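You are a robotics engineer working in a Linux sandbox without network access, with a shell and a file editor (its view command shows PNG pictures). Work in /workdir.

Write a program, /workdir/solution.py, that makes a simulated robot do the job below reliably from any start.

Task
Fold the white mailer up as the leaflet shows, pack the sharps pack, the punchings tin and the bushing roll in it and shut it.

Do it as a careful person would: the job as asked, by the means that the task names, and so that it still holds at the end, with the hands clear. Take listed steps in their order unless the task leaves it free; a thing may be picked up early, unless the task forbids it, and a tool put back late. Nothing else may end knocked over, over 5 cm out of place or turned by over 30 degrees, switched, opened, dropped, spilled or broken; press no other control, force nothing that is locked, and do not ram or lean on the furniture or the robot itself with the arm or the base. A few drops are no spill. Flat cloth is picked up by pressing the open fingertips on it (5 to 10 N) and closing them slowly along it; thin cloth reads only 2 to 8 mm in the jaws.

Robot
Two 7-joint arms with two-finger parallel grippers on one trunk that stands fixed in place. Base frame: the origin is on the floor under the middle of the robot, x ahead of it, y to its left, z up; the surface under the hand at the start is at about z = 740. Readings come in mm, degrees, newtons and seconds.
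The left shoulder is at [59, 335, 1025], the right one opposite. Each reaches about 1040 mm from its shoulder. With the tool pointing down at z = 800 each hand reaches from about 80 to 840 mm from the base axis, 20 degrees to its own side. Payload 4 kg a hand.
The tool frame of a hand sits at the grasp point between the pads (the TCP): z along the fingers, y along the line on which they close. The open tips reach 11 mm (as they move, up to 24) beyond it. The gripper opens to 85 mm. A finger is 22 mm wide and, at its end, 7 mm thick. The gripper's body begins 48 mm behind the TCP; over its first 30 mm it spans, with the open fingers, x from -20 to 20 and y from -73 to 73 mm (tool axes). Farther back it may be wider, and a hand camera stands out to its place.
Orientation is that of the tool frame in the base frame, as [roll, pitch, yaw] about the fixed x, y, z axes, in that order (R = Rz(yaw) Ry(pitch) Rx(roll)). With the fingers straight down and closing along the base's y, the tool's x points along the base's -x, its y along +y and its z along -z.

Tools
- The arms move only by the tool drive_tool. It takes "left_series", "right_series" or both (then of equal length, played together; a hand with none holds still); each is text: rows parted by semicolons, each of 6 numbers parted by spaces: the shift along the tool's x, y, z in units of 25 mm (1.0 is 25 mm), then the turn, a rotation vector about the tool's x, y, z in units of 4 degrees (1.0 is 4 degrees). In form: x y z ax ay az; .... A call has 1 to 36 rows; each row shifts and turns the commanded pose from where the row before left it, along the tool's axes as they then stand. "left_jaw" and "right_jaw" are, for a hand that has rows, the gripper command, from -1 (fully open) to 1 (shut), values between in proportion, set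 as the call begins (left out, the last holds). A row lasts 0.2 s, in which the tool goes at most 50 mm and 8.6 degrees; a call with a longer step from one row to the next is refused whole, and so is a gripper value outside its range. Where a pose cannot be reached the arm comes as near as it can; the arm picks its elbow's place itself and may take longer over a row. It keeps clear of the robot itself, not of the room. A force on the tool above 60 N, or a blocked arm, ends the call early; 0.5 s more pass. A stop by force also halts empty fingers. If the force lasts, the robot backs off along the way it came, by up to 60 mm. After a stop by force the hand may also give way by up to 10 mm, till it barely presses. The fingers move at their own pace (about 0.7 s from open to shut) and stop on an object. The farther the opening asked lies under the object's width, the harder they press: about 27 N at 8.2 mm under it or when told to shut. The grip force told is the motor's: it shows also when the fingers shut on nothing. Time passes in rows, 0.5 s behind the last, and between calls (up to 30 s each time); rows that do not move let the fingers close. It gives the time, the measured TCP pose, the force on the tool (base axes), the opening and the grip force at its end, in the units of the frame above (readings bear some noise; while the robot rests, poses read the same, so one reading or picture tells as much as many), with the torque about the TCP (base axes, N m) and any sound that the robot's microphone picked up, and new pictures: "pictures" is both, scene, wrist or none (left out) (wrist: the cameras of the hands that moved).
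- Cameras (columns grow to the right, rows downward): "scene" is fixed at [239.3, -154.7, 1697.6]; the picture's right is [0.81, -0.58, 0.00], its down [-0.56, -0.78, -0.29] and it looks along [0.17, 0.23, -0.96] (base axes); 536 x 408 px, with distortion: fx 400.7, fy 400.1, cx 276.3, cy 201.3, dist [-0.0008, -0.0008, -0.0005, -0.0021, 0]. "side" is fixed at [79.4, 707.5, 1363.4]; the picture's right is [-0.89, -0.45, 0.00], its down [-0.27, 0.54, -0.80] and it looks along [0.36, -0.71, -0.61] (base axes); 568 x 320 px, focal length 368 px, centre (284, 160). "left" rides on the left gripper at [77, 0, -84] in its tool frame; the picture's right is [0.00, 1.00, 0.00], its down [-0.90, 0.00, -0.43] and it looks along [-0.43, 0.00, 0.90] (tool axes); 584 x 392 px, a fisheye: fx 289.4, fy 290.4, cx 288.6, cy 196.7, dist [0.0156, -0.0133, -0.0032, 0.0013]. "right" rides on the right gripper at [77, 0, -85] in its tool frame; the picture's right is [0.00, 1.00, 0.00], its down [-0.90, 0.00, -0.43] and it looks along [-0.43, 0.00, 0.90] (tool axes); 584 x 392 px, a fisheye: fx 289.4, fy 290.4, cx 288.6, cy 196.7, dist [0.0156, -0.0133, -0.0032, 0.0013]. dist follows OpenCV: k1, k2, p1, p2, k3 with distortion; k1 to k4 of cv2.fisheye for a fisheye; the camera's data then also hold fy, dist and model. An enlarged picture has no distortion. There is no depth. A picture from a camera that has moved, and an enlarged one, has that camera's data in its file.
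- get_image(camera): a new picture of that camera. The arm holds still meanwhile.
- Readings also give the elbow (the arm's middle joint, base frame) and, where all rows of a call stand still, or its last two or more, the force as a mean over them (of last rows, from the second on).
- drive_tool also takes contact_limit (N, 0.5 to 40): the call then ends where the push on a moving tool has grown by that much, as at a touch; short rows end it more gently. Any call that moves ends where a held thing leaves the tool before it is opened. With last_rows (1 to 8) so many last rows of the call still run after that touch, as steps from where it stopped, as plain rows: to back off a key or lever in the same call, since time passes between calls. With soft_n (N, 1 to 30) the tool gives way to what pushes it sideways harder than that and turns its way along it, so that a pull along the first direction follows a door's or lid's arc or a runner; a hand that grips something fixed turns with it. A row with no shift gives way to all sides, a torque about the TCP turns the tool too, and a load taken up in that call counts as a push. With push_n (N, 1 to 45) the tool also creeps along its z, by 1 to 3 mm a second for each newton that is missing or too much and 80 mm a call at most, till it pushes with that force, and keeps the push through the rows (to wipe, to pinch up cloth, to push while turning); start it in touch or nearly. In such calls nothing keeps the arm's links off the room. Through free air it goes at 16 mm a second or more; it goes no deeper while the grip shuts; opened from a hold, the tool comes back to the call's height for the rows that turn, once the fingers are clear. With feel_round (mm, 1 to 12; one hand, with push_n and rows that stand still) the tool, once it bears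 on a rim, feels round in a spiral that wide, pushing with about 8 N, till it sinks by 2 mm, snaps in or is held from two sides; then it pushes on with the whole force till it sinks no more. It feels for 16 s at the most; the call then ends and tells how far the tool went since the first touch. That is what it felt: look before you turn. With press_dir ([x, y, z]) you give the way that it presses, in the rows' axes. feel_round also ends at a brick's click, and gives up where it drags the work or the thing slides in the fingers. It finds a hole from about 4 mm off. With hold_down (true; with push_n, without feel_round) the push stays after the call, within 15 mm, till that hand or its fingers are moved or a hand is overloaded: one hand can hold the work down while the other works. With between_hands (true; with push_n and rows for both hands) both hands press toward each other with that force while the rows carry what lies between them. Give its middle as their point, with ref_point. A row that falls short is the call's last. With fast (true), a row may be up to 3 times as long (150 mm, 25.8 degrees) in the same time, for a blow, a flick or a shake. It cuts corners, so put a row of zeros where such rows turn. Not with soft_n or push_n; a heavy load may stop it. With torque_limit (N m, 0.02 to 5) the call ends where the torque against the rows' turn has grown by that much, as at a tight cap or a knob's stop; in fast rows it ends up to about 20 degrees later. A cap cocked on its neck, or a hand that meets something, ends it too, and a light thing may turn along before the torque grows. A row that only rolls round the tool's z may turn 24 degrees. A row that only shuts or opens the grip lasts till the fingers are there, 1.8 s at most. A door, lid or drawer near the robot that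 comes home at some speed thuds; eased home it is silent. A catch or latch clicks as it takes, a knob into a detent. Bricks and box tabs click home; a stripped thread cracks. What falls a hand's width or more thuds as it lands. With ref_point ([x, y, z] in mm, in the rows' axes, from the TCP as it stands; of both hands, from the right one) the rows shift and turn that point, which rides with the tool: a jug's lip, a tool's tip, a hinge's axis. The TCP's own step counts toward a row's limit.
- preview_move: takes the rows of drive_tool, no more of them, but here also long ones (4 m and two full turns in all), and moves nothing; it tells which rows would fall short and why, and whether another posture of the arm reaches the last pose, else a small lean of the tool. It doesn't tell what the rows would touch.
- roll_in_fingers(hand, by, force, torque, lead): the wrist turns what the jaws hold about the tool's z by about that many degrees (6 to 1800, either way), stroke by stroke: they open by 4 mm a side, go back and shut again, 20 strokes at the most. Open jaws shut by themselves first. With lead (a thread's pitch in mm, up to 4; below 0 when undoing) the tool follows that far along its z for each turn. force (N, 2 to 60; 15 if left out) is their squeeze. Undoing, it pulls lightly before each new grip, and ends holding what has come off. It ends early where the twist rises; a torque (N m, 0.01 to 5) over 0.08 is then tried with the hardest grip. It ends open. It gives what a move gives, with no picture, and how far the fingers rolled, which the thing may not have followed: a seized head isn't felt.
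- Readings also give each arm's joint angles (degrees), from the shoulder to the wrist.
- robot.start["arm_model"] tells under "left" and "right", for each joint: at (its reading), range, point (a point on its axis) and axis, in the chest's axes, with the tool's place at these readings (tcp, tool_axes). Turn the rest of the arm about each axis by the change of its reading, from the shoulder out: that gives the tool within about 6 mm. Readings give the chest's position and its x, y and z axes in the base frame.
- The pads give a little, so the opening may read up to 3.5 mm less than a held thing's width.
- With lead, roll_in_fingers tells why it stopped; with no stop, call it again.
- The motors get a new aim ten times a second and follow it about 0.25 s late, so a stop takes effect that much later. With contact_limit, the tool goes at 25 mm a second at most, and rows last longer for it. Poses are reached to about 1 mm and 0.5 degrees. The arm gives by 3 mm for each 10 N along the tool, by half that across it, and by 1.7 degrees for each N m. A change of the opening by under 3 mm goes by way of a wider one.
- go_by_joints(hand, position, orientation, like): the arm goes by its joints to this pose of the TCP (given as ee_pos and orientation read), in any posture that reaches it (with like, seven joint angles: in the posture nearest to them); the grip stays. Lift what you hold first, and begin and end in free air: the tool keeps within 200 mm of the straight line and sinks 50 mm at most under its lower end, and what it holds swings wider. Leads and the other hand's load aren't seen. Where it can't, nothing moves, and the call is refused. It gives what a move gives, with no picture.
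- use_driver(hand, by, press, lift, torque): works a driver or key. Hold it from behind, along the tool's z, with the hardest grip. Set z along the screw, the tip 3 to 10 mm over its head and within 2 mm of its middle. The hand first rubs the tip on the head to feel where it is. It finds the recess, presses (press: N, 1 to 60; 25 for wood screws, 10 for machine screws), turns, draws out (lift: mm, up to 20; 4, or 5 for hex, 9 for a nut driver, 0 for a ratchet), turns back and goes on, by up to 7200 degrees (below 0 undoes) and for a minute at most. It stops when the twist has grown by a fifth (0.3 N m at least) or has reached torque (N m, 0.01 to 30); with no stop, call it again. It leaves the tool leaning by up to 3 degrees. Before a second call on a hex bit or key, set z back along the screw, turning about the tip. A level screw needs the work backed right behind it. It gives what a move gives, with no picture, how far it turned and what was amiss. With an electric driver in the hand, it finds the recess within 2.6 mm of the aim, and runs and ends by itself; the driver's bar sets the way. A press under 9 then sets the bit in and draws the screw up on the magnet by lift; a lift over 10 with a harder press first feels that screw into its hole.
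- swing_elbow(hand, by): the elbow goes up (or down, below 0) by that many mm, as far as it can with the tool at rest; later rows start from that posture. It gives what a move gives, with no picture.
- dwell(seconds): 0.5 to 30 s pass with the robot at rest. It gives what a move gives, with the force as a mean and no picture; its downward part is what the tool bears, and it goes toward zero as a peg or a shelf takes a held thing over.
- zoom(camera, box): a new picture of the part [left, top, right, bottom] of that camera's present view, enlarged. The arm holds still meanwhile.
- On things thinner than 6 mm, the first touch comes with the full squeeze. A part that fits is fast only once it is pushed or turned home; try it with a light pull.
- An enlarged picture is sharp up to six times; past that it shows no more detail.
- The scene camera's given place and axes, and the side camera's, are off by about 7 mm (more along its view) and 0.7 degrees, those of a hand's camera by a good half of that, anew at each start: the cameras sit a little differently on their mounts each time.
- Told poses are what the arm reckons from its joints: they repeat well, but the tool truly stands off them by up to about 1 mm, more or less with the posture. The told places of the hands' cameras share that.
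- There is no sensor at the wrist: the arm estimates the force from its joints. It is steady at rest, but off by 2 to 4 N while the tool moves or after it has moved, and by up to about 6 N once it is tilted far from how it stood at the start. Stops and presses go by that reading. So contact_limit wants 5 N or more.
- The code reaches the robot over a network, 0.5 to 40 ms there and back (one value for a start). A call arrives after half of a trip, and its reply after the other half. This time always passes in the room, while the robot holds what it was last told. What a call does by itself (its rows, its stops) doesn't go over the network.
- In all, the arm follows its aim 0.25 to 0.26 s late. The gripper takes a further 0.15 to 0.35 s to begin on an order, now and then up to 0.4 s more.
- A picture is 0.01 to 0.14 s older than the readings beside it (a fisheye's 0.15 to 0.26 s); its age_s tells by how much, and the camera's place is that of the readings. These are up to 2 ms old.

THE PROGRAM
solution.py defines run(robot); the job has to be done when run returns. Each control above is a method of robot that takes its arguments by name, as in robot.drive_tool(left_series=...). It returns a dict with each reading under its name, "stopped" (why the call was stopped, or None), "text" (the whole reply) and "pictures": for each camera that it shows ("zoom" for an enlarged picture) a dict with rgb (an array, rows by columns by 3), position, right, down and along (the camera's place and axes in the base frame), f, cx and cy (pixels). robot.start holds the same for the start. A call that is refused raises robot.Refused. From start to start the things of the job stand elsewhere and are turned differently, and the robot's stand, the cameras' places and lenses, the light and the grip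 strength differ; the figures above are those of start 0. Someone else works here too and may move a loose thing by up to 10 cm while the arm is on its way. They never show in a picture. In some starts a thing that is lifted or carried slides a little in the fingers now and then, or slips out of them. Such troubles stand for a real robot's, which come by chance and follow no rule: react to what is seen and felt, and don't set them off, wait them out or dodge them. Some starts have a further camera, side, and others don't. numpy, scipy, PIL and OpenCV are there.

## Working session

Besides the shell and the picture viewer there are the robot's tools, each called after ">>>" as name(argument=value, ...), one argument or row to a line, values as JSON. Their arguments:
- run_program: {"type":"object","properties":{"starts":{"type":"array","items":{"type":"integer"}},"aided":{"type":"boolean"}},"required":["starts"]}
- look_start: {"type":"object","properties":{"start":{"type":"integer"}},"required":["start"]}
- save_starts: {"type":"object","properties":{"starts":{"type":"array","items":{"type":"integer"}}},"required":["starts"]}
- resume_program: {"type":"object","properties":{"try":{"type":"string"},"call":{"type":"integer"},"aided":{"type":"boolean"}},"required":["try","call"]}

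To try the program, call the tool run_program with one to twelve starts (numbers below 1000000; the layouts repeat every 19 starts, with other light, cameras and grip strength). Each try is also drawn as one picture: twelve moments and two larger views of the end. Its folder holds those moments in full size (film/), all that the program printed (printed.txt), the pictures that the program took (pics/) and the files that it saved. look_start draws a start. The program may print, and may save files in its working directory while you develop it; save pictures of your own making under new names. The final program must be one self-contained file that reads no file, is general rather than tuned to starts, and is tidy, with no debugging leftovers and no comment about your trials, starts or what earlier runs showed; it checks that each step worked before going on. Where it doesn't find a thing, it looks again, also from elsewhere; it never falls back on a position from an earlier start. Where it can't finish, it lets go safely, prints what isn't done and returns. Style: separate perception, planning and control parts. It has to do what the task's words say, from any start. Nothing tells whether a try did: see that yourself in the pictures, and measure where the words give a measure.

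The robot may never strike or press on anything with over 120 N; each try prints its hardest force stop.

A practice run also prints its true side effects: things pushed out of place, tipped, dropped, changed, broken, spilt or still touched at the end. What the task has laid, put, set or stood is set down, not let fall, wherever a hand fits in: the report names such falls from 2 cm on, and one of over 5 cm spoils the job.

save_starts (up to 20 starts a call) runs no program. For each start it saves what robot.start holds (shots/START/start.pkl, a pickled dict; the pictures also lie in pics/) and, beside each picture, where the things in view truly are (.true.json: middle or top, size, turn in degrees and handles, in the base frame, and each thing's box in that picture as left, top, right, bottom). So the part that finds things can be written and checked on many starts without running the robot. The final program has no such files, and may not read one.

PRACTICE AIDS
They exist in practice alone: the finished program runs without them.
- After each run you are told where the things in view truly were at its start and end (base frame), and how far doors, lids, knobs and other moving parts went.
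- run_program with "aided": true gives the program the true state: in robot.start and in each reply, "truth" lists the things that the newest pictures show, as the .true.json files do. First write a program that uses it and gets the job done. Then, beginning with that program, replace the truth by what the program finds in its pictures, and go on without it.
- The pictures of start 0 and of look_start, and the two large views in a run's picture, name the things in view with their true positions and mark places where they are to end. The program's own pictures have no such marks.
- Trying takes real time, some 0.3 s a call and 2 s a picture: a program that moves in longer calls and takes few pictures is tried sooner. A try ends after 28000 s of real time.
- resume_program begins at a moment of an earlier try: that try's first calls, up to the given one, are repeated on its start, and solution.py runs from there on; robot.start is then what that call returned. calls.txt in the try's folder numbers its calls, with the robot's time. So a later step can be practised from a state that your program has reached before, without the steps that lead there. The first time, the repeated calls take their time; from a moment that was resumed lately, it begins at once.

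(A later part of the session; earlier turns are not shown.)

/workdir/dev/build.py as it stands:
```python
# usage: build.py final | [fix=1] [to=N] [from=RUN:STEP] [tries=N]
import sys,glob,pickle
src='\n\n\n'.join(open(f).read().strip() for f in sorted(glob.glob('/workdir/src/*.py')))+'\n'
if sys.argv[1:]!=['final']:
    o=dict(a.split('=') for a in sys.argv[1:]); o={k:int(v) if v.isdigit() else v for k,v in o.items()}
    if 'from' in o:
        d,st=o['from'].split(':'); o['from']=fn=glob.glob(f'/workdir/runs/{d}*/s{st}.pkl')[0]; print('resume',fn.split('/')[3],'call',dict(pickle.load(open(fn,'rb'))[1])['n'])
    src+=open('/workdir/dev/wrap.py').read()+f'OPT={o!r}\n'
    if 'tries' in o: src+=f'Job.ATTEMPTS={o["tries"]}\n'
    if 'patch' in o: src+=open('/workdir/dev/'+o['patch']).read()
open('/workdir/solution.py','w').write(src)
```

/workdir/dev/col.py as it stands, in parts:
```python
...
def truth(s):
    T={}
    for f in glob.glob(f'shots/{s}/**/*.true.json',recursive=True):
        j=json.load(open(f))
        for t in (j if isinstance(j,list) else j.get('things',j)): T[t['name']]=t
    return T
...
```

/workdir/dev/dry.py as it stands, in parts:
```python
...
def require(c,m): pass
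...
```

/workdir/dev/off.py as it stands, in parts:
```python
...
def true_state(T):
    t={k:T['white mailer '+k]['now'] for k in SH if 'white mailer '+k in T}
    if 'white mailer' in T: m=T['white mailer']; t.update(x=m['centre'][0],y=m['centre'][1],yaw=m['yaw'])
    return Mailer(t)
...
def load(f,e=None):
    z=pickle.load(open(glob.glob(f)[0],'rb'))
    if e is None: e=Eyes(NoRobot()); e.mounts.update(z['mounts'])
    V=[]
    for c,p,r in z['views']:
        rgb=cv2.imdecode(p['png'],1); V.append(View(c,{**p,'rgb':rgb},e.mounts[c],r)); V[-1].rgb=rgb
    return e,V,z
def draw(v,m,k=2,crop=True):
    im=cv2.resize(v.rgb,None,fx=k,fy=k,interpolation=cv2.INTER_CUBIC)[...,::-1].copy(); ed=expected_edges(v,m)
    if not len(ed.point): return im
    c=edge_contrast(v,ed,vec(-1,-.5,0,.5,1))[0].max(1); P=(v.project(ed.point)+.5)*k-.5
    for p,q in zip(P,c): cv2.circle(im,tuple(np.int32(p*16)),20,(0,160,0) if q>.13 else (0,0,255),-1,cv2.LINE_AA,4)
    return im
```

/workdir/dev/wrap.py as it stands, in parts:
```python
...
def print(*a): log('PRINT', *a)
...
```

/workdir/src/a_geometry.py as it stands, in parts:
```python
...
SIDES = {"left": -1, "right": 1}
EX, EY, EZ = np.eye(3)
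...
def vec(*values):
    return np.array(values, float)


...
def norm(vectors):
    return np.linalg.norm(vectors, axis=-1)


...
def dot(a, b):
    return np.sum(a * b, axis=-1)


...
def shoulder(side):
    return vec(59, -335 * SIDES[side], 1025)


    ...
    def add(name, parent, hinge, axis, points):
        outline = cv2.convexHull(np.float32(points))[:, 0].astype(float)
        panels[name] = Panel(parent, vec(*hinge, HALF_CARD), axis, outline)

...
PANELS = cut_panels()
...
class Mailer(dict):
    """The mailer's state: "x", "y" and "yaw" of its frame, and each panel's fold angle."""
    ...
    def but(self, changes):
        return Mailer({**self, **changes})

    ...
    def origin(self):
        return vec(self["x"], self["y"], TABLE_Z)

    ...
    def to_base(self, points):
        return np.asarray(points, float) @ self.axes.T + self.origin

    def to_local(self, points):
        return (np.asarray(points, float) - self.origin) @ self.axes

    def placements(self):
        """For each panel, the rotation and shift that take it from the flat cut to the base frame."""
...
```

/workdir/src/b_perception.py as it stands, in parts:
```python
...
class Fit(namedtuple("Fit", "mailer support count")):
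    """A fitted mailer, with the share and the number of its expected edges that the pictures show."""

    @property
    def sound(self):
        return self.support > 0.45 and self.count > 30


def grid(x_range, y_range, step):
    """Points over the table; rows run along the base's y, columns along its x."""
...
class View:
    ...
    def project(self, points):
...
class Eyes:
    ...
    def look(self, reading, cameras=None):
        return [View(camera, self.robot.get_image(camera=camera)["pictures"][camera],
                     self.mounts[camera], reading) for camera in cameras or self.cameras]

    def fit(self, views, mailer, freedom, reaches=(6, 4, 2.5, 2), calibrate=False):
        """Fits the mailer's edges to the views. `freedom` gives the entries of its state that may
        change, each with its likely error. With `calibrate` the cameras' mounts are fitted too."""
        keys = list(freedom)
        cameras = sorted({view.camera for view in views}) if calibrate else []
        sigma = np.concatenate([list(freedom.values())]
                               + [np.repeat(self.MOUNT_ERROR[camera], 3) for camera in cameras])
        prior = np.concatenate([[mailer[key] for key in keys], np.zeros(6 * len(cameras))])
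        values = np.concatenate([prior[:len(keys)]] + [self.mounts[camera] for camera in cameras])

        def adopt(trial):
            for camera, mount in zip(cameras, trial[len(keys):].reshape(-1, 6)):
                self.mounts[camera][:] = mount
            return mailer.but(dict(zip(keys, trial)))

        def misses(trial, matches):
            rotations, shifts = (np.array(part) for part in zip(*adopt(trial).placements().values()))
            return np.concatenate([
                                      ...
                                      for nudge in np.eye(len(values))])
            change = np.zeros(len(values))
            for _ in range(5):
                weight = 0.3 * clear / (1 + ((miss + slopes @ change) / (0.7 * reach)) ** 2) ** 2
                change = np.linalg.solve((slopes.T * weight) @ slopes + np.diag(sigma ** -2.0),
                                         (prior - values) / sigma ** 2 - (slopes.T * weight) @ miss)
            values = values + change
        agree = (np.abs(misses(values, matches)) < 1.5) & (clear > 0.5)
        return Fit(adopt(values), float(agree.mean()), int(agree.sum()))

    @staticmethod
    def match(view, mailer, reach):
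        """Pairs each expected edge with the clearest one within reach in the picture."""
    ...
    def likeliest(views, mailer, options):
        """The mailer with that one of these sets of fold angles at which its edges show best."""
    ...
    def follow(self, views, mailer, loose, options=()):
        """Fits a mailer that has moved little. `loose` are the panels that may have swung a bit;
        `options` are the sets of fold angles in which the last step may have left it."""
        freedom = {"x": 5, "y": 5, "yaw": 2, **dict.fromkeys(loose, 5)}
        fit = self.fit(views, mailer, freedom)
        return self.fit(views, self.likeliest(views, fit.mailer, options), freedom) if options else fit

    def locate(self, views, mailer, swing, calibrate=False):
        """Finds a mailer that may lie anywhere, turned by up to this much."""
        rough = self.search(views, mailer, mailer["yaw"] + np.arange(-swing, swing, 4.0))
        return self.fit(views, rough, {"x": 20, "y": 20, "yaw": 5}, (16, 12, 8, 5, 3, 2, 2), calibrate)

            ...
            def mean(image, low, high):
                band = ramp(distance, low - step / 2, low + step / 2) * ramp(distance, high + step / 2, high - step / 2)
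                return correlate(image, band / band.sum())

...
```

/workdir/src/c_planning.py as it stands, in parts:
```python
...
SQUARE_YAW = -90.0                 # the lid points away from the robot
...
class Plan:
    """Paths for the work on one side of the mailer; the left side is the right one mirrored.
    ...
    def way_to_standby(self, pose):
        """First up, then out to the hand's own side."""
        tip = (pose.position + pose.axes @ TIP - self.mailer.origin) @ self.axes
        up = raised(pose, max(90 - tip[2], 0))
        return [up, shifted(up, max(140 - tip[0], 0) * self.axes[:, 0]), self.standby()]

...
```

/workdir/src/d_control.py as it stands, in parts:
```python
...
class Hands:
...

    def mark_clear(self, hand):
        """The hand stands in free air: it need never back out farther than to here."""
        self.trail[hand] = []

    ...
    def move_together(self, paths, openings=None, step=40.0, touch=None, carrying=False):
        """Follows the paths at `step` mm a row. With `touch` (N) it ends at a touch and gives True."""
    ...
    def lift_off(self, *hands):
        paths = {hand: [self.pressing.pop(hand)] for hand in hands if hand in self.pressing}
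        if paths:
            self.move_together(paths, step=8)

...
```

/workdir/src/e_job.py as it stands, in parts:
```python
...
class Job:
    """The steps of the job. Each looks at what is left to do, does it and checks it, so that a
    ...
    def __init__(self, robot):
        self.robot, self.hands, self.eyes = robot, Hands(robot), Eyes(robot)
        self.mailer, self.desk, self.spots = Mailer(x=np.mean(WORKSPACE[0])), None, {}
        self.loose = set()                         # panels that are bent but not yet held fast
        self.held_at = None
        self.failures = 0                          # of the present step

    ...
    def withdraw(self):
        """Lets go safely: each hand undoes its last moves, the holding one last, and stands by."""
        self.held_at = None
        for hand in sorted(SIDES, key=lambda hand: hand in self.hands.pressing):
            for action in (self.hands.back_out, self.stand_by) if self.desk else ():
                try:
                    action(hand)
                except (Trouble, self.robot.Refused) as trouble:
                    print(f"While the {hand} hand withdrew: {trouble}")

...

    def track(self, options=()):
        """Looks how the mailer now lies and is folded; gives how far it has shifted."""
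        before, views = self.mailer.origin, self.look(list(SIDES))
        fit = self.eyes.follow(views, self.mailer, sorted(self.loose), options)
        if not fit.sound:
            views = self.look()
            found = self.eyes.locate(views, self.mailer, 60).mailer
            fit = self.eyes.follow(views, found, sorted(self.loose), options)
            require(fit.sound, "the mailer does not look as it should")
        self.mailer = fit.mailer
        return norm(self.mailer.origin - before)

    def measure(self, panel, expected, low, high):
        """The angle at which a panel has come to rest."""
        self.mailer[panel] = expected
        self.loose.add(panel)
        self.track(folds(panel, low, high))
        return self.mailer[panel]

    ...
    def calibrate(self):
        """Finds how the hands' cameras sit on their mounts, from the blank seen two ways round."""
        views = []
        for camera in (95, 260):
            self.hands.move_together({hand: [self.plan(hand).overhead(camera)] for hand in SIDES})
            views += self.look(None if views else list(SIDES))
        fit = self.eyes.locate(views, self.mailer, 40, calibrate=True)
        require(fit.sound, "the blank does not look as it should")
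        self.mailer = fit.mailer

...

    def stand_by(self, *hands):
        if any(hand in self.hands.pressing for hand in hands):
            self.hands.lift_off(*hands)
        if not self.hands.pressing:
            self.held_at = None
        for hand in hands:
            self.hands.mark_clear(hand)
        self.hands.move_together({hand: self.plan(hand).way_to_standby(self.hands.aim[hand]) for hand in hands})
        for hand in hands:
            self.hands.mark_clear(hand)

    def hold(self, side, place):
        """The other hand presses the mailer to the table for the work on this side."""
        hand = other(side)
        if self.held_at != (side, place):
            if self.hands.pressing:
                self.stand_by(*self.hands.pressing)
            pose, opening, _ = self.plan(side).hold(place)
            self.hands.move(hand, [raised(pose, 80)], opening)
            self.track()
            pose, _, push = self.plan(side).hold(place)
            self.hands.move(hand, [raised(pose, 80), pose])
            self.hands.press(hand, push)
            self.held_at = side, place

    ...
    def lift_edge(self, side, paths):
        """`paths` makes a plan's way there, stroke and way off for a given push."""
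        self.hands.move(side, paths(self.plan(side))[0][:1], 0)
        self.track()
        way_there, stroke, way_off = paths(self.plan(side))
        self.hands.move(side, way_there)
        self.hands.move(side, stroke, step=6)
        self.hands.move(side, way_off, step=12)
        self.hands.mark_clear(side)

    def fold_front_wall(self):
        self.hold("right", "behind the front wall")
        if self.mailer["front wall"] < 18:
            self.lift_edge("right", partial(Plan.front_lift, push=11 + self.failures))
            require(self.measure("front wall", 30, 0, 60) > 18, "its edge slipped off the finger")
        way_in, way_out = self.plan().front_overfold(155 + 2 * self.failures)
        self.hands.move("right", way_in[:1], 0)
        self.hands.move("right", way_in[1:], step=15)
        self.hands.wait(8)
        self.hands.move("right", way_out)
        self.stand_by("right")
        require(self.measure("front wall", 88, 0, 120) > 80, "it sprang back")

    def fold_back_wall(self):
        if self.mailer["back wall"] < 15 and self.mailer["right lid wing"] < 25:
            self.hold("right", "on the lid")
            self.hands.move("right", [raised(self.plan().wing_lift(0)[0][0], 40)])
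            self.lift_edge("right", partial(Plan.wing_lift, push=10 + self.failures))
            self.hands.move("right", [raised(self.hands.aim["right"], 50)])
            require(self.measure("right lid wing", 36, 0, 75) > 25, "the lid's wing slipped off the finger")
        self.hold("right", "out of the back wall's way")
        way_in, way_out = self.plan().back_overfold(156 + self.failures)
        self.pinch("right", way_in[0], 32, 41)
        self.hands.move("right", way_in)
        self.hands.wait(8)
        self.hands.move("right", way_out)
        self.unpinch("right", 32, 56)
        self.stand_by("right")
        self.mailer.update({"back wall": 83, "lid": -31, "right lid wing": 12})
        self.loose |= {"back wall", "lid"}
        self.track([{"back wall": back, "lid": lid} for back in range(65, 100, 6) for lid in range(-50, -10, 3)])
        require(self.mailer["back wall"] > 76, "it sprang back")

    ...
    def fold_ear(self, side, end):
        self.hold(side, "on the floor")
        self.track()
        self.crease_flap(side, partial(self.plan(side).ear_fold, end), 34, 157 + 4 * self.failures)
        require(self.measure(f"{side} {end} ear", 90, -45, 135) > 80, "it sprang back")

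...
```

View /workdir/dev/m0.png

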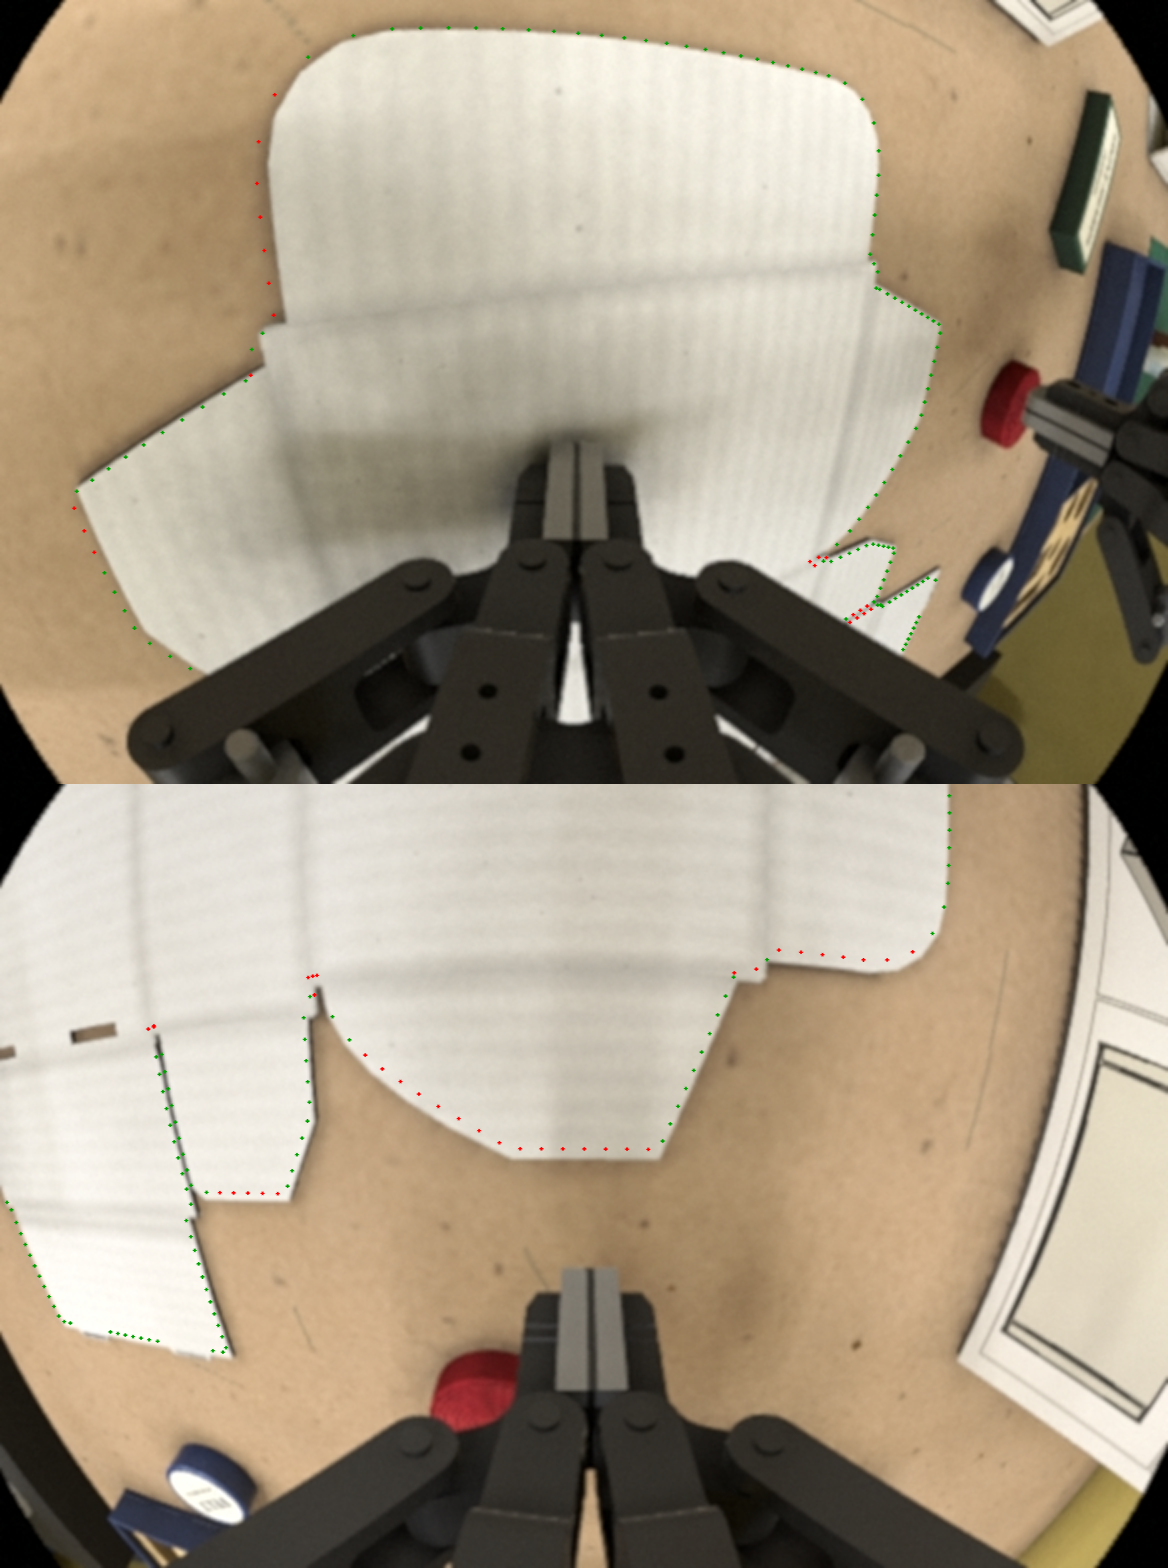

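```bash
cd /workdir; cat > dev/fine.py <<'E'
def fine_state(T,fresh=None):
    """truth with the pose refined from all panels' centres"""
    t=Mailer(true_state(T)); P=t.placements(); A=[];B=[]
    for n,p in PANELS.items():
        k='white mailer'+('' if n=='floor' else ' '+n)
        if k in (fresh if fresh is not None else T) and n in CEN:
            A.append((P[n][0]@vec(*CEN[n],1.4)+P[n][1])[:2]); B.append(T[k]['centre'][:2])
    if len(A)<5: return t
    A,B=np.array(A),np.array(B); r=A-t.origin[:2]; J=np.zeros((len(A),2,3)); J[:,0,0]=J[:,1,1]=1; J[:,0,2]=-r[:,1]*np.pi/180; J[:,1,2]=r[:,0]*np.pi/180
    d=np.linalg.lstsq(J.reshape(-1,3),(B-A).ravel(),rcond=None)[0]
    t=t.but({k:t[k]+v for k,v in zip(('x','y','yaw'),d)}); t.res=(B-A-J@d); return t
CEN={n:(p.outline.min(0)+p.outline.max(0))/2 for n,p in PANELS.items()}
for _s,_v in SIDES.items(): CEN[_s+' inner wall']=vec(_v*186.8,0)
E
echo "exec(open('/workdir/dev/fine.py').read())" >> dev/off.py
cat > /tmp/x.py <<'E'
exec(open('/workdir/dev/off.py').read())
for f in sorted(glob.glob('runs/037_start1/p*_[fl]o[lc]*')):
    e,V,z=load(f); t=fine_state(z['truth'],z['fresh']); o=[]
    for v in V:
        if v.camera in SIDES:
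            q=e.fit([v],t,dict(x=5,y=5,yaw=2)); o+=[v.camera[0],vec(*[q.mailer[k]-t[k] for k in ('x','y','yaw')]),'%.2f/%d'%q[1:]]
    print(f[-18:-8],'%.1f %.1f %.2f'%(t['x'],t['y'],t['yaw']),'%.1f'%np.abs(t.res).max(),*o)
E
python /tmp/x.py
```

```text
/p0005_loc 435.4 150.7 -84.11 3.4 l [-1.5  1.4  0.2] 0.80/190 r [2.4 7.4 0.2] 0.56/133
/p0012_loc 435.9 150.6 -84.01 3.1 l [-0.6  3.3  0.2] 0.94/132 r [ 2.5 -3.4  0.3] 0.96/126
/p0029_fol 435.6 150.8 -83.83 2.2 l [ 1.1 -0.5  0.1] 0.89/153 r [1.6 2.1 0. ] 0.92/142
/p0045_loc 427.0 168.5 -86.91 2.1 l [1.2 3.4 0.1] 0.88/167 r [ 3.7 -2.3 -0. ] 0.83/168 l [-1.7 -1.5 -0. ] 0.92/172 r [-2.9  1.1  0.3] 0.90/189
/p0050_fol 427.0 168.5 -86.91 2.1 l [-1.1  0.7  0.4] 0.95/185 r [-0.  -0.9  0.3] 0.92/213
/p0058_fol 427.0 168.5 -86.91 2.1 l [-0.7  3.2  0.5] 0.70/110 r [-1.4  0.2  0.3] 0.99/147
/p0064_fol 427.0 168.5 -86.89 2.1 l [-0.1  1.6  0.4] 0.89/138 r [-1.5  0.2  0.3] 0.71/105
/p0072_fol 426.7 168.5 -86.91 1.8 l [-0.2  2.9  0.5] 0.78/101 r [-0.2 -1.1  0.3] 0.92/180
/p0078_fol 427.1 168.9 -86.99 3.7 l [-0.4 -1.1  0.4] 0.92/173 r [-1.  -1.   0.3] 0.92/205
/p0088_fol 427.2 168.7 -86.97 3.7 l [-0.5 -2.4  0.6] 0.76/110 r [ 0.2 -2.8  0.4] 0.90/111
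/p0095_fol 427.3 168.6 -86.97 3.7 l [-0.5 -2.4  0.6] 0.71/98 r [-0.  -2.8  0.4] 0.90/129
/p0101_fol 425.7 168.7 -86.68 2.8 l [-1.   0.3  0.2] 0.71/262 r [ 0.2 -3.   0.1] 0.92/132
/p0116_fol 425.9 168.9 -86.59 1.2 l [-2.6  1.3  0.6] 0.49/103 r [-0.4 -1.   0.2] 0.81/109
/p0124_fol 426.3 168.9 -86.68 2.8 l [-1.3  0.9  0.4] 0.69/239 r [-1.3 -1.2  0.3] 0.83/119
/p0139_fol 425.7 168.9 -86.68 1.2 l [-2.1  1.4  0.6] 0.57/122 r [-0.5 -1.1  0.3] 0.82/117
```

```bash
cd /workdir; cat > /tmp/x.py <<'E'
exec(open('/workdir/dev/off.py').read()); sys.path.insert(0,'dev'); from col import truth
TT=[truth(s) for s in range(19)]; C={}
for n in PANELS:
    k='white mailer'+('' if n=='floor' else ' '+n); C[n]=np.mean([true_state(T).to_local(T[k]['centre'])[:2] for T in TT if k in T],0)
for n in list(C):
    if n.startswith('left'): r=n.replace('left','right'); C[r]=(C[r]+C[n]*[-1,1])/2; C[n]=C[r]*[-1,1]
    elif not n.startswith('right'): C[n][0]=0
open('dev/fine.py','a').write('CEN=%r\n'%{n:c.round(1).tolist() for n,c in C.items()}); print({n:c.round(1).tolist() for n,c in C.items() if 'left' not in n})
E
python /tmp/x.py; cat > dev/ba.py <<'E'
exec(open('/workdir/dev/off.py').read())
from scipy.optimize import least_squares
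fs=sorted(glob.glob('runs/%s/p*_[fl]o[lc]*'%sys.argv[1])); e=load(fs[-1])[0]; print('calib',e.mounts['left'].round(2).tolist(),e.mounts['right'].round(2).tolist())
D=[]
for f in fs:
    _,V,z=load(f,e); t=fine_state(z['truth'],z['fresh']); D+=[(f,v,t) for v in V if v.camera in SIDES]
def rep():
    o={}
    for f,v,t in D:
        q=e.fit([v],t,dict(x=5,y=5,yaw=2)); tip=t.to_local(v.raw[2][v.camera+'_ee_pos']) if 0 else t.to_local(v.capsules[4 if v.camera=='left' else 14][0])
        o.setdefault(f,[]).append('%s%s'%(v.camera[0],vec(*(q.mailer.to_base(tip)-t.to_base(tip))[:2],q.mailer['yaw']-t['yaw'])))
    return o
a=rep()
for c in SIDES:
    for it in range(2):
        M=[m for f,v,t in D if v.camera==c for m in e.match(v,t,3)]
        def res(x):
            e.mounts[c][:]=x; return np.concatenate([dot(v.project(ed.point)-fo,g)*cl for v,ed,fo,g,cl in M])
        r=least_squares(res,e.mounts[c].copy(),loss='cauchy'); e.mounts[c][:]=r.x
    print(c,r.x.round(2).tolist(),np.median(np.abs(r.fun[r.fun!=0])))
b=rep()
for f in a: print(f[-17:-12],*a[f],' | ',*b[f])
E
python dev/ba.py 037_start1
```

```text
{'floor': [0.0, 0.0], 'front wall': [0.0, -87.7], 'back wall': [0.0, 88.2], 'lid': [0.0, 174.5], 'tuck flap': [0.0, 257.3], 'right front ear': [115.9, -86.7], 'right back ear': [116.0, 86.7], 'right lid wing': [103.3, 175.7], 'right outer wall': [122.5, -0.3], 'right wall top': [154.8, 0.3], 'right inner wall': [186.6, 0.0]}
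calib [0.1, -0.07, -0.53, 1.04, 2.9, -4.1] [-0.3, -0.36, -0.24, -1.26, -4.48, 7.77]
left [0.34, -0.08, -0.25, 0.23, 4.21, -5.28] 0.5064617274688139
right [-0.53, -0.5, 0.02, -0.92, -6.31, 7.24] 0.5579236210628709
p0005 l[0.7 0.7 0.3] r[ 0.7 -2.4  0.3]  |  l[-0.3  0.4  0.1] r[ 0.4 -2.4  0. ]
p0012 l[-1.2  3.   0.3] r[ 0.1 -2.7  0.3]  |  l[-0.6  2.3  0.1] r[ 0.  -1.8 -0. ]
p0029 l[-2.6  0.5  0.4] r[ 0.4 -0.8  0.2]  |  l[-0.8  0.9  0. ] r[ 0.  -0.2 -0. ]
p0045 l[-0.9  1.3  0.3] r[ 0.3 -1.2  0.2] l[-0.9  1.1  0.3] r[ 0.5 -0.7  0.3]  |  l[-0.5  1.9  0.1] r[ 0.9 -1.   0.1] l[-0.8  0.5 -0. ] r[-0.5 -0.7  0. ]
p0050 l[-1.1  0.7  0.4] r[ 1.  -1.   0.3]  |  l[-0.9  0.5  0.1] r[ 0.4 -0.5  0.1]
p0058 l[-0.7  3.3  0.5] r[-1.1 -0.5  0.3]  |  l[-1.   0.8  0.1] r[-2.3 -0.7  0. ]
p0064 l[-0.1  1.7  0.4] r[-1.3 -0.5  0.3]  |  l[-0.7  0.8  0. ] r[-2.4 -1.  -0. ]
p0072 l[-0.5  3.   0.5] r[ 0.6 -1.2  0.3]  |  l[-0.9  0.5  0.1] r[ 0.1 -0.6  0.1]
p0078 l[-0.1 -0.1  0.3] r[ 0.2 -0.9  0.2]  |  l[0.1 0.9 0.1] r[-0.2 -0.4  0. ]
p0088 l[-0.5 -0.4  0.6] r[ 1.5 -1.3  0.4]  |  l[-0.5  1.   0.4] r[ 1.4 -0.1  0.2]
p0095 l[-0.5 -0.6  0.6] r[ 1.3 -1.4  0.4]  |  l[-0.5  1.   0.4] r[ 1.2 -0.3  0.2]
p0101 l[-0.9  0.3  0.3] r[ 1.  -1.8  0.3]  |  l[-0.3 -0.   0. ] r[ 0.8 -0.6  0.1]
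p0116 l[-2.7  1.   0.6] r[ 0.4 -1.2  0.2]  |  l[-0.5 -0.   0.1] r[ 0.  -0.4  0.1]
p0124 l[-0.8  0.7  0.4] r[ 0.3 -1.4  0.3]  |  l[-0.3  0.5  0.1] r[-0.2 -0.5  0.1]
p0139 l[-2.   1.1  0.6] r[ 0.5 -1.3  0.3]  |  l[-0.3 -0.   0.1] r[ 0.1 -0.4  0.1]
```

```bash
cd /workdir; cat > dev/ov.py <<'E'
# overlay truth (or 'est') on saved views: ov.py pattern... 
exec(open('/workdir/dev/off.py').read())
rows=[]
for a in sys.argv[1:]:
    r,n=a.split(':'); e,V,z=load('runs/%s/p%04d_*'%(r,int(n))); t=fine_state(z['truth'],z['fresh']) if z['truth'] else Mailer(z['args'][0])
    rows+=[cv2.resize(draw(v,t),(730,490),interpolation=cv2.INTER_AREA) for v in V]
if len(rows)%2: rows.append(rows[0]*0)
cv2.imwrite('dev/m0.png',np.vstack([np.hstack(rows[i:i+2]) for i in range(0,len(rows),2)]))
E
python dev/ov.py 037_start1:116
```

```text
(no output)
```

View /workdir/dev/m0.png

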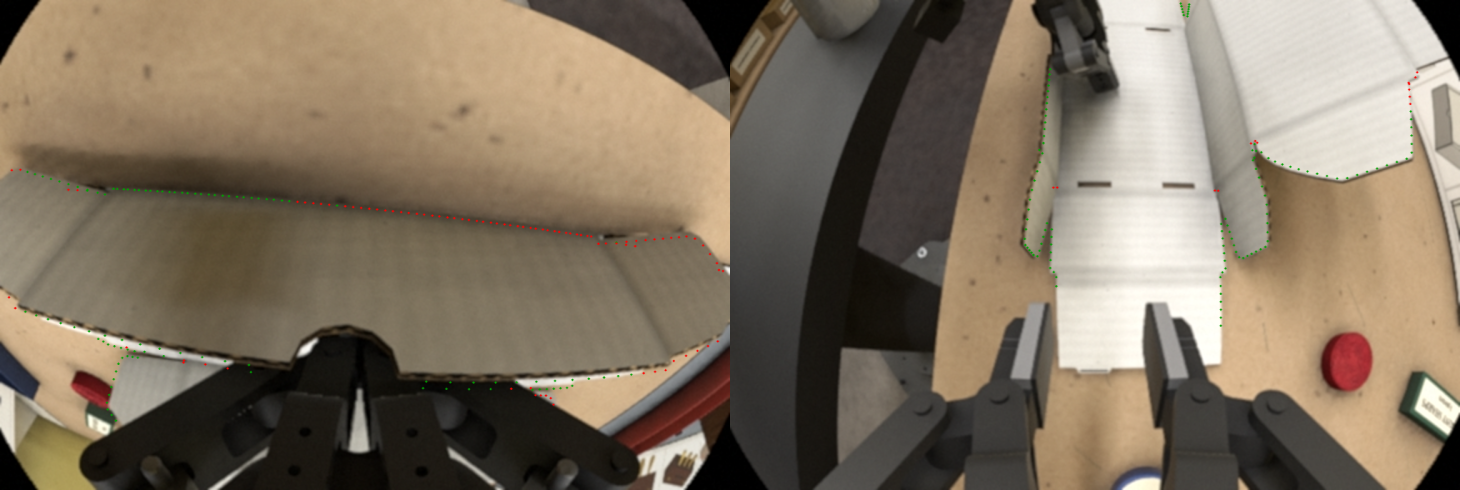

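```bash
cd /workdir; cat > /tmp/x.py <<'E'
exec(open('/workdir/dev/off.py').read())
st=pickle.load(open('shots/4/start.pkl','rb')); print([j['range'] for j in (st['arm_model']['left']['joints'] if isinstance(st['arm_model']['left'],dict) else st['arm_model']['left'])])
for f in sorted(glob.glob('runs/037_start4/p*_[fl]o[lc]*'))[1:5]+sorted(glob.glob('runs/037_start1/p*_[fl]o[lc]*'))[3:8:2]:
    z=pickle.load(open(f,'rb')); r=z['views'][-1][2]; o=[]
    for h in SIDES:
        A=Rotation.from_euler('xyz',r[h+'_orientation'],degrees=True).as_matrix(); o+=[np.round(r[h+'_joint angles']).astype(int),round(norm(r[h+'_ee_pos']-310*A[:,2]-shoulder(h)))]
    print(f[-17:-12],*o)
E
python /tmp/x.py; grep -v find_ runs/037_start4/log.txt | cut -c1-110
```

```text
== 0 find the mailer and the things
   5 loc 0.97/857 [322.3 161.3 -63.6] e [ 3.3 -0.7  0.4]
   12 loc 0.95/749 [320.1 160.5 -63.8] e [ 1.1 -1.5  0.2]
   -> True n 12 t19 cpu5
== 1 lay the blank square
   29 fol 0.77/285 [319.4 159.9 -63.7] e [ 0.4 -2.1  0.3]
   47 loc 0.91/1190 [337.  152.1 -67.3] e [ 1.  -1.9  0.7]
   48 !! left hand out of reach, approached as far as the arm can: row 16 (row 16: joint 4 at its end (1 is at
PRINT Could not lay the blank square: an arm could not go on (approached as far as the arm can: row 16 (row 16
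   51 !! left hand out of reach, approached as far as the arm can: row 16 (row 16: joint 4 at its end (1 is at
PRINT While the left hand withdrew: an arm could not go on (approached as far as the arm can: row 16 (row 16: 
   59 loc 0.97/940 [336.3 154.5 -67.8] e [0.3 0.5 0.2]
   66 loc 0.96/735 [337.6 153.8 -67.9] e [ 1.6 -0.2  0.1]
   70 fol 0.83/308 [336.9 153.  -67.6] e [ 0.9 -1.   0.4]
   88 loc 0.92/1140 [363.9 171.5 -79. ] e [ 0.9 -1.5  1. ]
PRINT Could not lay the blank square: it did not follow the fingers
   -> False n 91 t130 cpu8Traceback (most recent call last):
  File "/tmp/x.py", line 2, in <module>
    st=pickle.load(open('shots/4/start.pkl','rb')); print([j['range'] for j in (st['arm_model']['left']['joints'] if isinstance(st['arm_model']['left'],dict) else st['arm_model']['left'])])
                                                                                ~~~~~~~~~~~~~~~~~~~~~~~^^^^^^^^^^
KeyError: 'joints'
```

```bash
cd /workdir; python - <<'E'
p='/workdir/src/e_job.py'; s=open(p).read()
s=s.replace('-8 * EZ','-18 * EZ').replace('self.eyes.locate(views, self.mailer, 40, calibrate=True)','self.eyes.locate(views, self.mailer, 180, calibrate=True)')
a=s.index('    def stand_by'); b=s.index('    def hold(')
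s=s[:a]+'''    def stand_by(self, *hands):
        square = self.mailer.but({"yaw": SQUARE_YAW})
        self.hands.lift_off(*hands)
        self.hands.mark_clear(*hands)
        self.hands.move_together({hand: Plan(square, hand).way_to_standby(self.hands.aim[hand]) for hand in hands})
        self.hands.mark_clear(*hands)

'''+s[b:]
s=s.replace('if self.held_at != (side, place):','if hand not in self.hands.pressing or self.held_at != place:').replace('self.held_at = side, place','self.held_at = place').replace('''        self.held_at = None
        for hand in sorted''','''        for hand in sorted''')
s=s.replace('''    def track(self, options=()):''','''    def track(self, options=(), cameras=SIDES):''').replace('self.mailer.origin, self.look(list(SIDES))','self.mailer.origin, self.look(cameras)').replace('None if views else list(SIDES)','None if views else SIDES')
s=s.replace('''[0][:1], 0)
        self.track()''','''[0][:1], 0)
        self.track(cameras=[side])''').replace('''        self.hold(side, "on the floor")
        self.track()''','''        self.hold(side, "on the floor")
        self.track(cameras=[side])''')
s=s.replace('''        require(self.measure("front wall", 88''','''        self.expect({"left front ear": -12, "right front ear": -12})
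        require(self.measure("front wall", 88''')
s=s.replace('''        self.mailer.update({"back wall": 83, "lid": -31, "right lid wing": 12})
        self.loose |= {"back wall", "lid"}
''','''        self.expect({"back wall": 83, "lid": -31, "right lid wing": 12, "left back ear": -14, "right back ear": -14})
''').replace('''for lid in range(-50, -10, 3)])''','''for lid in range(-50, -10, 3)],
                   ["right", "scene"])''')
s=s.replace('''    def measure(self, panel, expected, low, high):
        """The angle at which a panel has come to rest."""
        self.mailer[panel] = expected
        self.loose.add(panel)
''','''    def expect(self, angles):
        self.mailer.update(angles)
        self.loose.update(angles)

    def measure(self, panel, expected, low, high):
        """The angle at which a panel has come to rest."""
        self.expect({panel: expected})
''')
open(p,'w').write(s)
p='/workdir/src/d_control.py'; s=open(p).read()
s=s.replace('''    def mark_clear(self, hand):
        """The hand stands in free air: it need never back out farther than to here."""
        self.trail[hand] = []''','''    def mark_clear(self, *hands):
        """These hands are free to rise: they need never back out farther than to here."""
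        self.trail.update({hand: [] for hand in hands})''')
open(p,'w').write(s)
p='/workdir/src/b_perception.py'; s=open(p).read()
s=s.replace('''        return self.fit(views, self.likeliest(views, fit.mailer, options), freedom) if options else fit
''','''        if options:
            rival = self.fit(views, self.likeliest(views, fit.mailer, options), freedom)
            if rival.merit > fit.merit + 10:
                return rival
        return fit
''')
s=s.replace('''    @property
    def sound''','''    @property
    def merit(self):
        return self.count * (1.7 - 0.7 / max(self.support, 0.01))

    @property
    def sound''')
s=s.replace('''        values = np.concatenate([prior[:len(keys)]] + [self.mounts[camera] for camera in cameras])
''','''        values = first = np.concatenate([prior[:len(keys)]] + [self.mounts[camera] for camera in cameras])
''').replace('''        return Fit(adopt(values), float(agree.mean()), int(agree.sum()))
''','''        fit = Fit(adopt(values), float(agree.mean()), int(agree.sum()))
        if not fit.sound:
            adopt(first)
        return fit
''')
open(p,'w').write(s)
E
cat > dev/p_all.py <<'E'
_tr=Job.track
def _track(s,options=(),cameras=SIDES):
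    r=_tr(s,options,cameras)
    if options:
        v=s.eyes.look(s.hands.reading,['scene']); pickle.dump(v[0].raw,open('x%04d.pkl'%(ROB.n-1),'wb'))
    return r
Job.track=_track
E
python dev/dry.py 18 2>&1 | tail -1; python dev/build.py fix=1 tries=2 patch=p_all.py
```

```text
18 t 464.3999999999991 pics 118
```

>>> run_program(
  starts=[4,9,15],
  aided=true,
)

```text
start 4: the program ran to its end; ended at 123 s after 100 calls; force stops 0; side effects: none; picture: runs/038_start4/film.png
truly, at the start (base frame, mm): white mailer middle [319.0, 162.0, 741.0], turned -64.0 degrees; sharps pack middle [500.0, -91.0, 748.0], turned -3.0 degrees; white mailer inside top [323.0, 164.0, 743.0], turned -64.0 degrees; punchings tin middle [576.0, 47.0, 749.0], turned -41.0 degrees; bushing roll middle [611.0, -81.0, 748.0], turned -70.0 degrees; small cleaner bottle middle [487.0, -450.0, 786.0], turned -90.0 degrees; care kit case middle [417.0, -245.0, 754.0], turned -90.0 degrees; polish bottle middle [497.0, -540.0, 791.0], turned -90.0 degrees; white mailer lid middle [476.0, 239.0, 741.0], turned to -0.0 degrees (shut 90.0, open 0.0); white mailer left lid wing middle [431.0, 333.0, 741.0], turned to 0.0 degrees (shut 90.0, open 0.0); humidity gauge middle [347.0, -450.0, 755.0], turned -90.0 degrees; white mailer tuck flap middle [550.0, 276.0, 741.0], turned to -0.0 degrees (shut 90.0, open 0.0); white mailer back wall middle [398.0, 201.0, 741.0], turned to -0.0 degrees (shut 90.0, open 0.0); oil bottle middle [392.0, -535.0, 780.0], turned -90.0 degrees; white mailer left back ear middle [346.0, 305.0, 741.0], turned to 0.0 degrees (shut 90.0, open 0.0); white mailer right lid wing middle [523.0, 147.0, 741.0], turned to 0.0 degrees (shut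 90.0, open 0.0)
truly, at the end (base frame, mm): white mailer middle [374.0, 173.0, 742.0], turned -84.0 degrees; sharps pack middle [500.0, -91.0, 748.0], turned -3.0 degrees; white mailer inside top [378.0, 173.0, 743.0], turned -84.0 degrees; punchings tin middle [271.0, -74.0, 749.0], turned -42.0 degrees; bushing roll middle [611.0, -81.0, 748.0], turned -70.0 degrees; white mailer left inner wall middle [355.0, 359.0, 742.0], turned to -0.0 degrees (shut 90.0, open 0.0); white mailer left wall top middle [358.0, 327.0, 742.0], turned to 0.8 degrees (shut 90.0, open 0.0); white mailer right inner wall middle [393.0, -13.0, 742.0], turned to -0.0 degrees (shut 90.0, open 0.0); white mailer right wall top middle [390.0, 19.0, 742.0], turned to 0.5 degrees (shut 90.0, open 0.0); white mailer left outer wall middle [362.0, 295.0, 741.0], turned to -0.0 degrees (shut 90.0, open 0.0); white mailer right front ear middle [300.0, 49.0, 742.0], turned to 0.0 degrees (shut 90.0, open 0.0); white mailer right outer wall middle [387.0, 51.0, 742.0], turned to 0.0 degrees (shut 90.0, open 0.0); white mailer left front ear middle [276.0, 279.0, 742.0], turned to 0.1 degrees (shut 90.0, open 0.0); white mailer left back ear middle [448.0, 297.0, 742.0], turned to 0.1 degrees (shut 90.0, open 0.0); white mailer right back ear middle [472.0, 66.0, 742.0], turned to 0.1 degrees (shut 90.0, open 0.0); white mailer front wall middle [287.0, 164.0, 742.0], turned to 0.1 degrees (shut 90.0, open 0.0)
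truly, parts that move: white mailer lid turns from 90 (shut) to 0 (open) degrees: -0 at the start, -0 to -0 on the way, 0 at the end; white mailer left lid wing turns from 90 (shut) to 0 (open) degrees: 0 at the start, 0 to 0.1 on the way, 0.1 at the end; white mailer tuck flap turns from 90 (shut) to 0 (open) degrees: -0 at the start, -0 to -0 on the way, -0 at the end; white mailer back wall turns from 90 (shut) to 0 (open) degrees: -0 at the start, -0 to -0 on the way, 0 at the end; white mailer left back ear turns from 90 (shut) to 0 (open) degrees: 0 at the start, 0 to 0.1 on the way, 0.1 at the end; white mailer right lid wing turns from 90 (shut) to 0 (open) degrees: 0 at the start, 0 to 0 on the way, 0 at the end; white mailer left outer wall turns from 90 (shut) to 0 (open) degrees: -0 at the start, -0 to 0.1 on the way, -0 at the end; white mailer right inner wall turns from 90 (shut) to 0 (open) degrees: 0 at the start, 0 to 0 on the way, -0 at the end
Not done: lay the blank square

start 9: the program ran to its end; ended at 131 s after 95 calls; force stops 1, the hardest at 60 N; side effects: none; picture: runs/038_start9/film.png
truly, at the start (base frame, mm): white mailer middle [474.0, 165.0, 741.0], turned 17.0 degrees; sharps pack middle [455.0, -66.0, 748.0], turned 65.0 degrees; white mailer inside top [473.0, 169.0, 743.0], turned 17.0 degrees; punchings tin middle [327.0, -44.0, 749.0], turned -98.0 degrees; bushing roll middle [355.0, -129.0, 748.0], turned 38.0 degrees; care kit case middle [467.0, -295.0, 754.0], turned -90.0 degrees; white mailer back wall middle [448.0, 249.0, 741.0], turned to -0.0 degrees (shut 90.0, open 0.0); white mailer lid middle [423.0, 332.0, 741.0], turned to -0.0 degrees (shut 90.0, open 0.0); white mailer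 front wall middle [500.0, 81.0, 741.0], turned to 0.0 degrees (shut 90.0, open 0.0); white mailer right back ear middle [560.0, 282.0, 741.0], turned to 0.0 degrees (shut 90.0, open 0.0); white mailer right lid wing middle [521.0, 363.0, 741.0], turned to 0.0 degrees (shut 90.0, open 0.0); white mailer left front ear middle [389.0, 48.0, 741.0], turned to -0.0 degrees (shut 90.0, open 0.0); white mailer left lid wing middle [324.0, 302.0, 741.0], turned to 0.0 degrees (shut 90.0, open 0.0); white mailer left back ear middle [338.0, 214.0, 741.0], turned to 0.0 degrees (shut 90.0, open 0.0); white mailer tuck flap middle [398.0, 411.0, 741.0], turned to -0.0 degrees (shut 90.0, open 0.0); white mailer right outer wall middle [591.0, 201.0, 741.0], turned to -0.0 degrees (shut 90.0, open 0.0)
truly, at the end (base frame, mm): white mailer middle [457.0, 152.0, 742.0], turned -34.0 degrees; sharps pack middle [493.0, -99.0, 748.0], turned 0.0 degrees; white mailer inside top [459.0, 155.0, 743.0], turned -34.0 degrees; punchings tin middle [618.0, -50.0, 749.0], turned -99.0 degrees; bushing roll middle [355.0, -129.0, 748.0], turned 38.0 degrees; white mailer left lid wing middle [470.0, 355.0, 742.0], turned to 0.8 degrees (shut 90.0, open 0.0); white mailer left back ear middle [409.0, 289.0, 742.0], turned to 0.9 degrees (shut 90.0, open 0.0); white mailer right front ear middle [504.0, 15.0, 742.0], turned to 0.9 degrees (shut 90.0, open 0.0); white mailer front wall middle [407.0, 80.0, 742.0], turned to 0.2 degrees (shut 90.0, open 0.0); white mailer left wall top middle [329.0, 239.0, 742.0], turned to -0.1 degrees (shut 90.0, open 0.0); white mailer left outer wall middle [355.0, 221.0, 742.0], turned to 0.1 degrees (shut 90.0, open 0.0); white mailer left inner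 wall middle [302.0, 257.0, 742.0], turned to -0.0 degrees (shut 90.0, open 0.0); white mailer lid middle [555.0, 296.0, 741.0], turned to -0.0 degrees (shut 90.0, open 0.0); white mailer back wall middle [506.0, 225.0, 742.0], turned to -0.0 degrees (shut 90.0, open 0.0); white mailer tuck flap middle [601.0, 365.0, 742.0], turned to 0.6 degrees (shut 90.0, open 0.0); scrap tray middle [477.0, 548.0, 754.0], turned -90.0 degrees
truly, parts that move: white mailer back wall turns from 90 (shut) to 0 (open) degrees: -0 at the start, -0.1 to -0 on the way, -0 at the end; white mailer lid turns from 90 (shut) to 0 (open) degrees: -0 at the start, -0 to 0.1 on the way, -0 at the end; white mailer front wall turns from 90 (shut) to 0 (open) degrees: 0 at the start, 0 to 0.2 on the way, 0.2 at the end; white mailer right back ear turns from 90 (shut) to 0 (open) degrees: 0 at the start, 0 to 0.5 on the way, 0.5 at the end; white mailer right lid wing turns from 90 (shut) to 0 (open) degrees: 0 at the start, 0 to 0.3 on the way, 0.3 at the end; white mailer left front ear turns from 90 (shut) to 0 (open) degrees: -0 at the start, -0 to 0.4 on the way, 0.4 at the end; white mailer left lid wing turns from 90 (shut) to 0 (open) degrees: 0 at the start, 0 to 0.8 on the way, 0.8 at the end; white mailer left back ear turns from 90 (shut) to 0 (open) degrees: 0 at the start, 0 to 1 on the way, 0.9 at the end
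Not done: lay the blank square

start 15: the program ran to its end; ended at 57 s after 34 calls; force stops 0; side effects: none; picture: runs/038_start15/film.png
truly, at the start (base frame, mm): white mailer middle [485.0, 4.0, 741.0], turned -27.0 degrees; sharps pack middle [689.0, -244.0, 748.0], turned -179.0 degrees; white mailer inside top [487.0, 7.0, 743.0], turned -27.0 degrees; punchings tin middle [387.0, -170.0, 749.0], turned 72.0 degrees; bushing roll middle [341.0, -241.0, 748.0], turned 88.0 degrees; care kit case middle [467.0, -395.0, 754.0], turned -90.0 degrees; small cleaner bottle middle [537.0, -600.0, 786.0], turned -90.0 degrees; humidity gauge middle [397.0, -600.0, 755.0], turned -90.0 degrees; white mailer back wall middle [525.0, 82.0, 741.0], turned to -0.0 degrees (shut 90.0, open 0.0); white mailer right front ear middle [548.0, -127.0, 741.0], turned to -0.0 degrees (shut 90.0, open 0.0); white mailer right back ear middle [628.0, 27.0, 741.0], turned to 0.0 degrees (shut 90.0, open 0.0); white mailer lid middle [565.0, 159.0, 741.0], turned to -0.0 degrees (shut 90.0, open 0.0); white mailer right outer wall middle [593.0, -53.0, 741.0], turned to -0.0 degrees (shut 90.0, open 0.0); white mailer right lid wing middle [657.0, 112.0, 741.0], turned to 0.0 degrees (shut 90.0, open 0.0); white mailer left back ear middle [421.0, 134.0, 741.0], turned to 0.0 degrees (shut 90.0, open 0.0); white mailer right wall top middle [622.0, -67.0, 741.0], turned to 0.0 degrees (shut 90.0, open 0.0)
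truly, at the end (base frame, mm): white mailer middle [485.0, 4.0, 741.0], turned -27.0 degrees; sharps pack middle [689.0, -244.0, 748.0], turned -179.0 degrees; white mailer inside top [487.0, 7.0, 743.0], turned -27.0 degrees; punchings tin middle [387.0, -170.0, 749.0], turned 72.0 degrees; bushing roll middle [341.0, -241.0, 748.0], turned 88.0 degrees; white mailer left lid wing middle [474.0, 207.0, 741.0], turned to 0.0 degrees (shut 90.0, open 0.0); white mailer left back ear middle [421.0, 134.0, 741.0], turned to 0.0 degrees (shut 90.0, open 0.0); white mailer right front ear middle [548.0, -127.0, 741.0], turned to -0.0 degrees (shut 90.0, open 0.0); white mailer lid middle [565.0, 159.0, 741.0], turned to -0.0 degrees (shut 90.0, open 0.0); white mailer front wall middle [444.0, -74.0, 741.0], turned to 0.0 degrees (shut 90.0, open 0.0); white mailer back wall middle [525.0, 82.0, 741.0], turned to -0.0 degrees (shut 90.0, open 0.0); white mailer tuck flap middle [603.0, 232.0, 741.0], turned to -0.0 degrees (shut 90.0, open 0.0); white mailer left outer wall middle [376.0, 60.0, 741.0], turned to -0.0 degrees (shut 90.0, open 0.0); white mailer left wall top middle [347.0, 75.0, 741.0], turned to 0.0 degrees (shut 90.0, open 0.0); white mailer left inner wall middle [319.0, 89.0, 741.0], turned to 0.0 degrees (shut 90.0, open 0.0); care kit case middle [467.0, -395.0, 754.0], turned -90.0 degrees
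truly, parts that move: white mailer back wall turns from 90 (shut) to 0 (open) degrees: -0 at the start, -0 to -0 on the way, -0 at the end; white mailer right front ear turns from 90 (shut) to 0 (open) degrees: -0 at the start, -0 to -0 on the way, -0 at the end; white mailer right back ear turns from 90 (shut) to 0 (open) degrees: 0 at the start, 0 to 0 on the way, 0 at the end; white mailer lid turns from 90 (shut) to 0 (open) degrees: -0 at the start, -0 to -0 on the way, -0 at the end; white mailer right outer wall turns from 90 (shut) to 0 (open) degrees: -0 at the start, -0 to -0 on the way, -0 at the end; white mailer right lid wing turns from 90 (shut) to 0 (open) degrees: 0 at the start, 0 to 0 on the way, 0 at the end; white mailer left back ear turns from 90 (shut) to 0 (open) degrees: 0 at the start, 0 to 0 on the way, 0 at the end; white mailer right wall top turns from 90 (shut) to 0 (open) degrees: 0 at the start, 0 to 0 on the way, 0 at the end
Not done: find the mailer and the things
```

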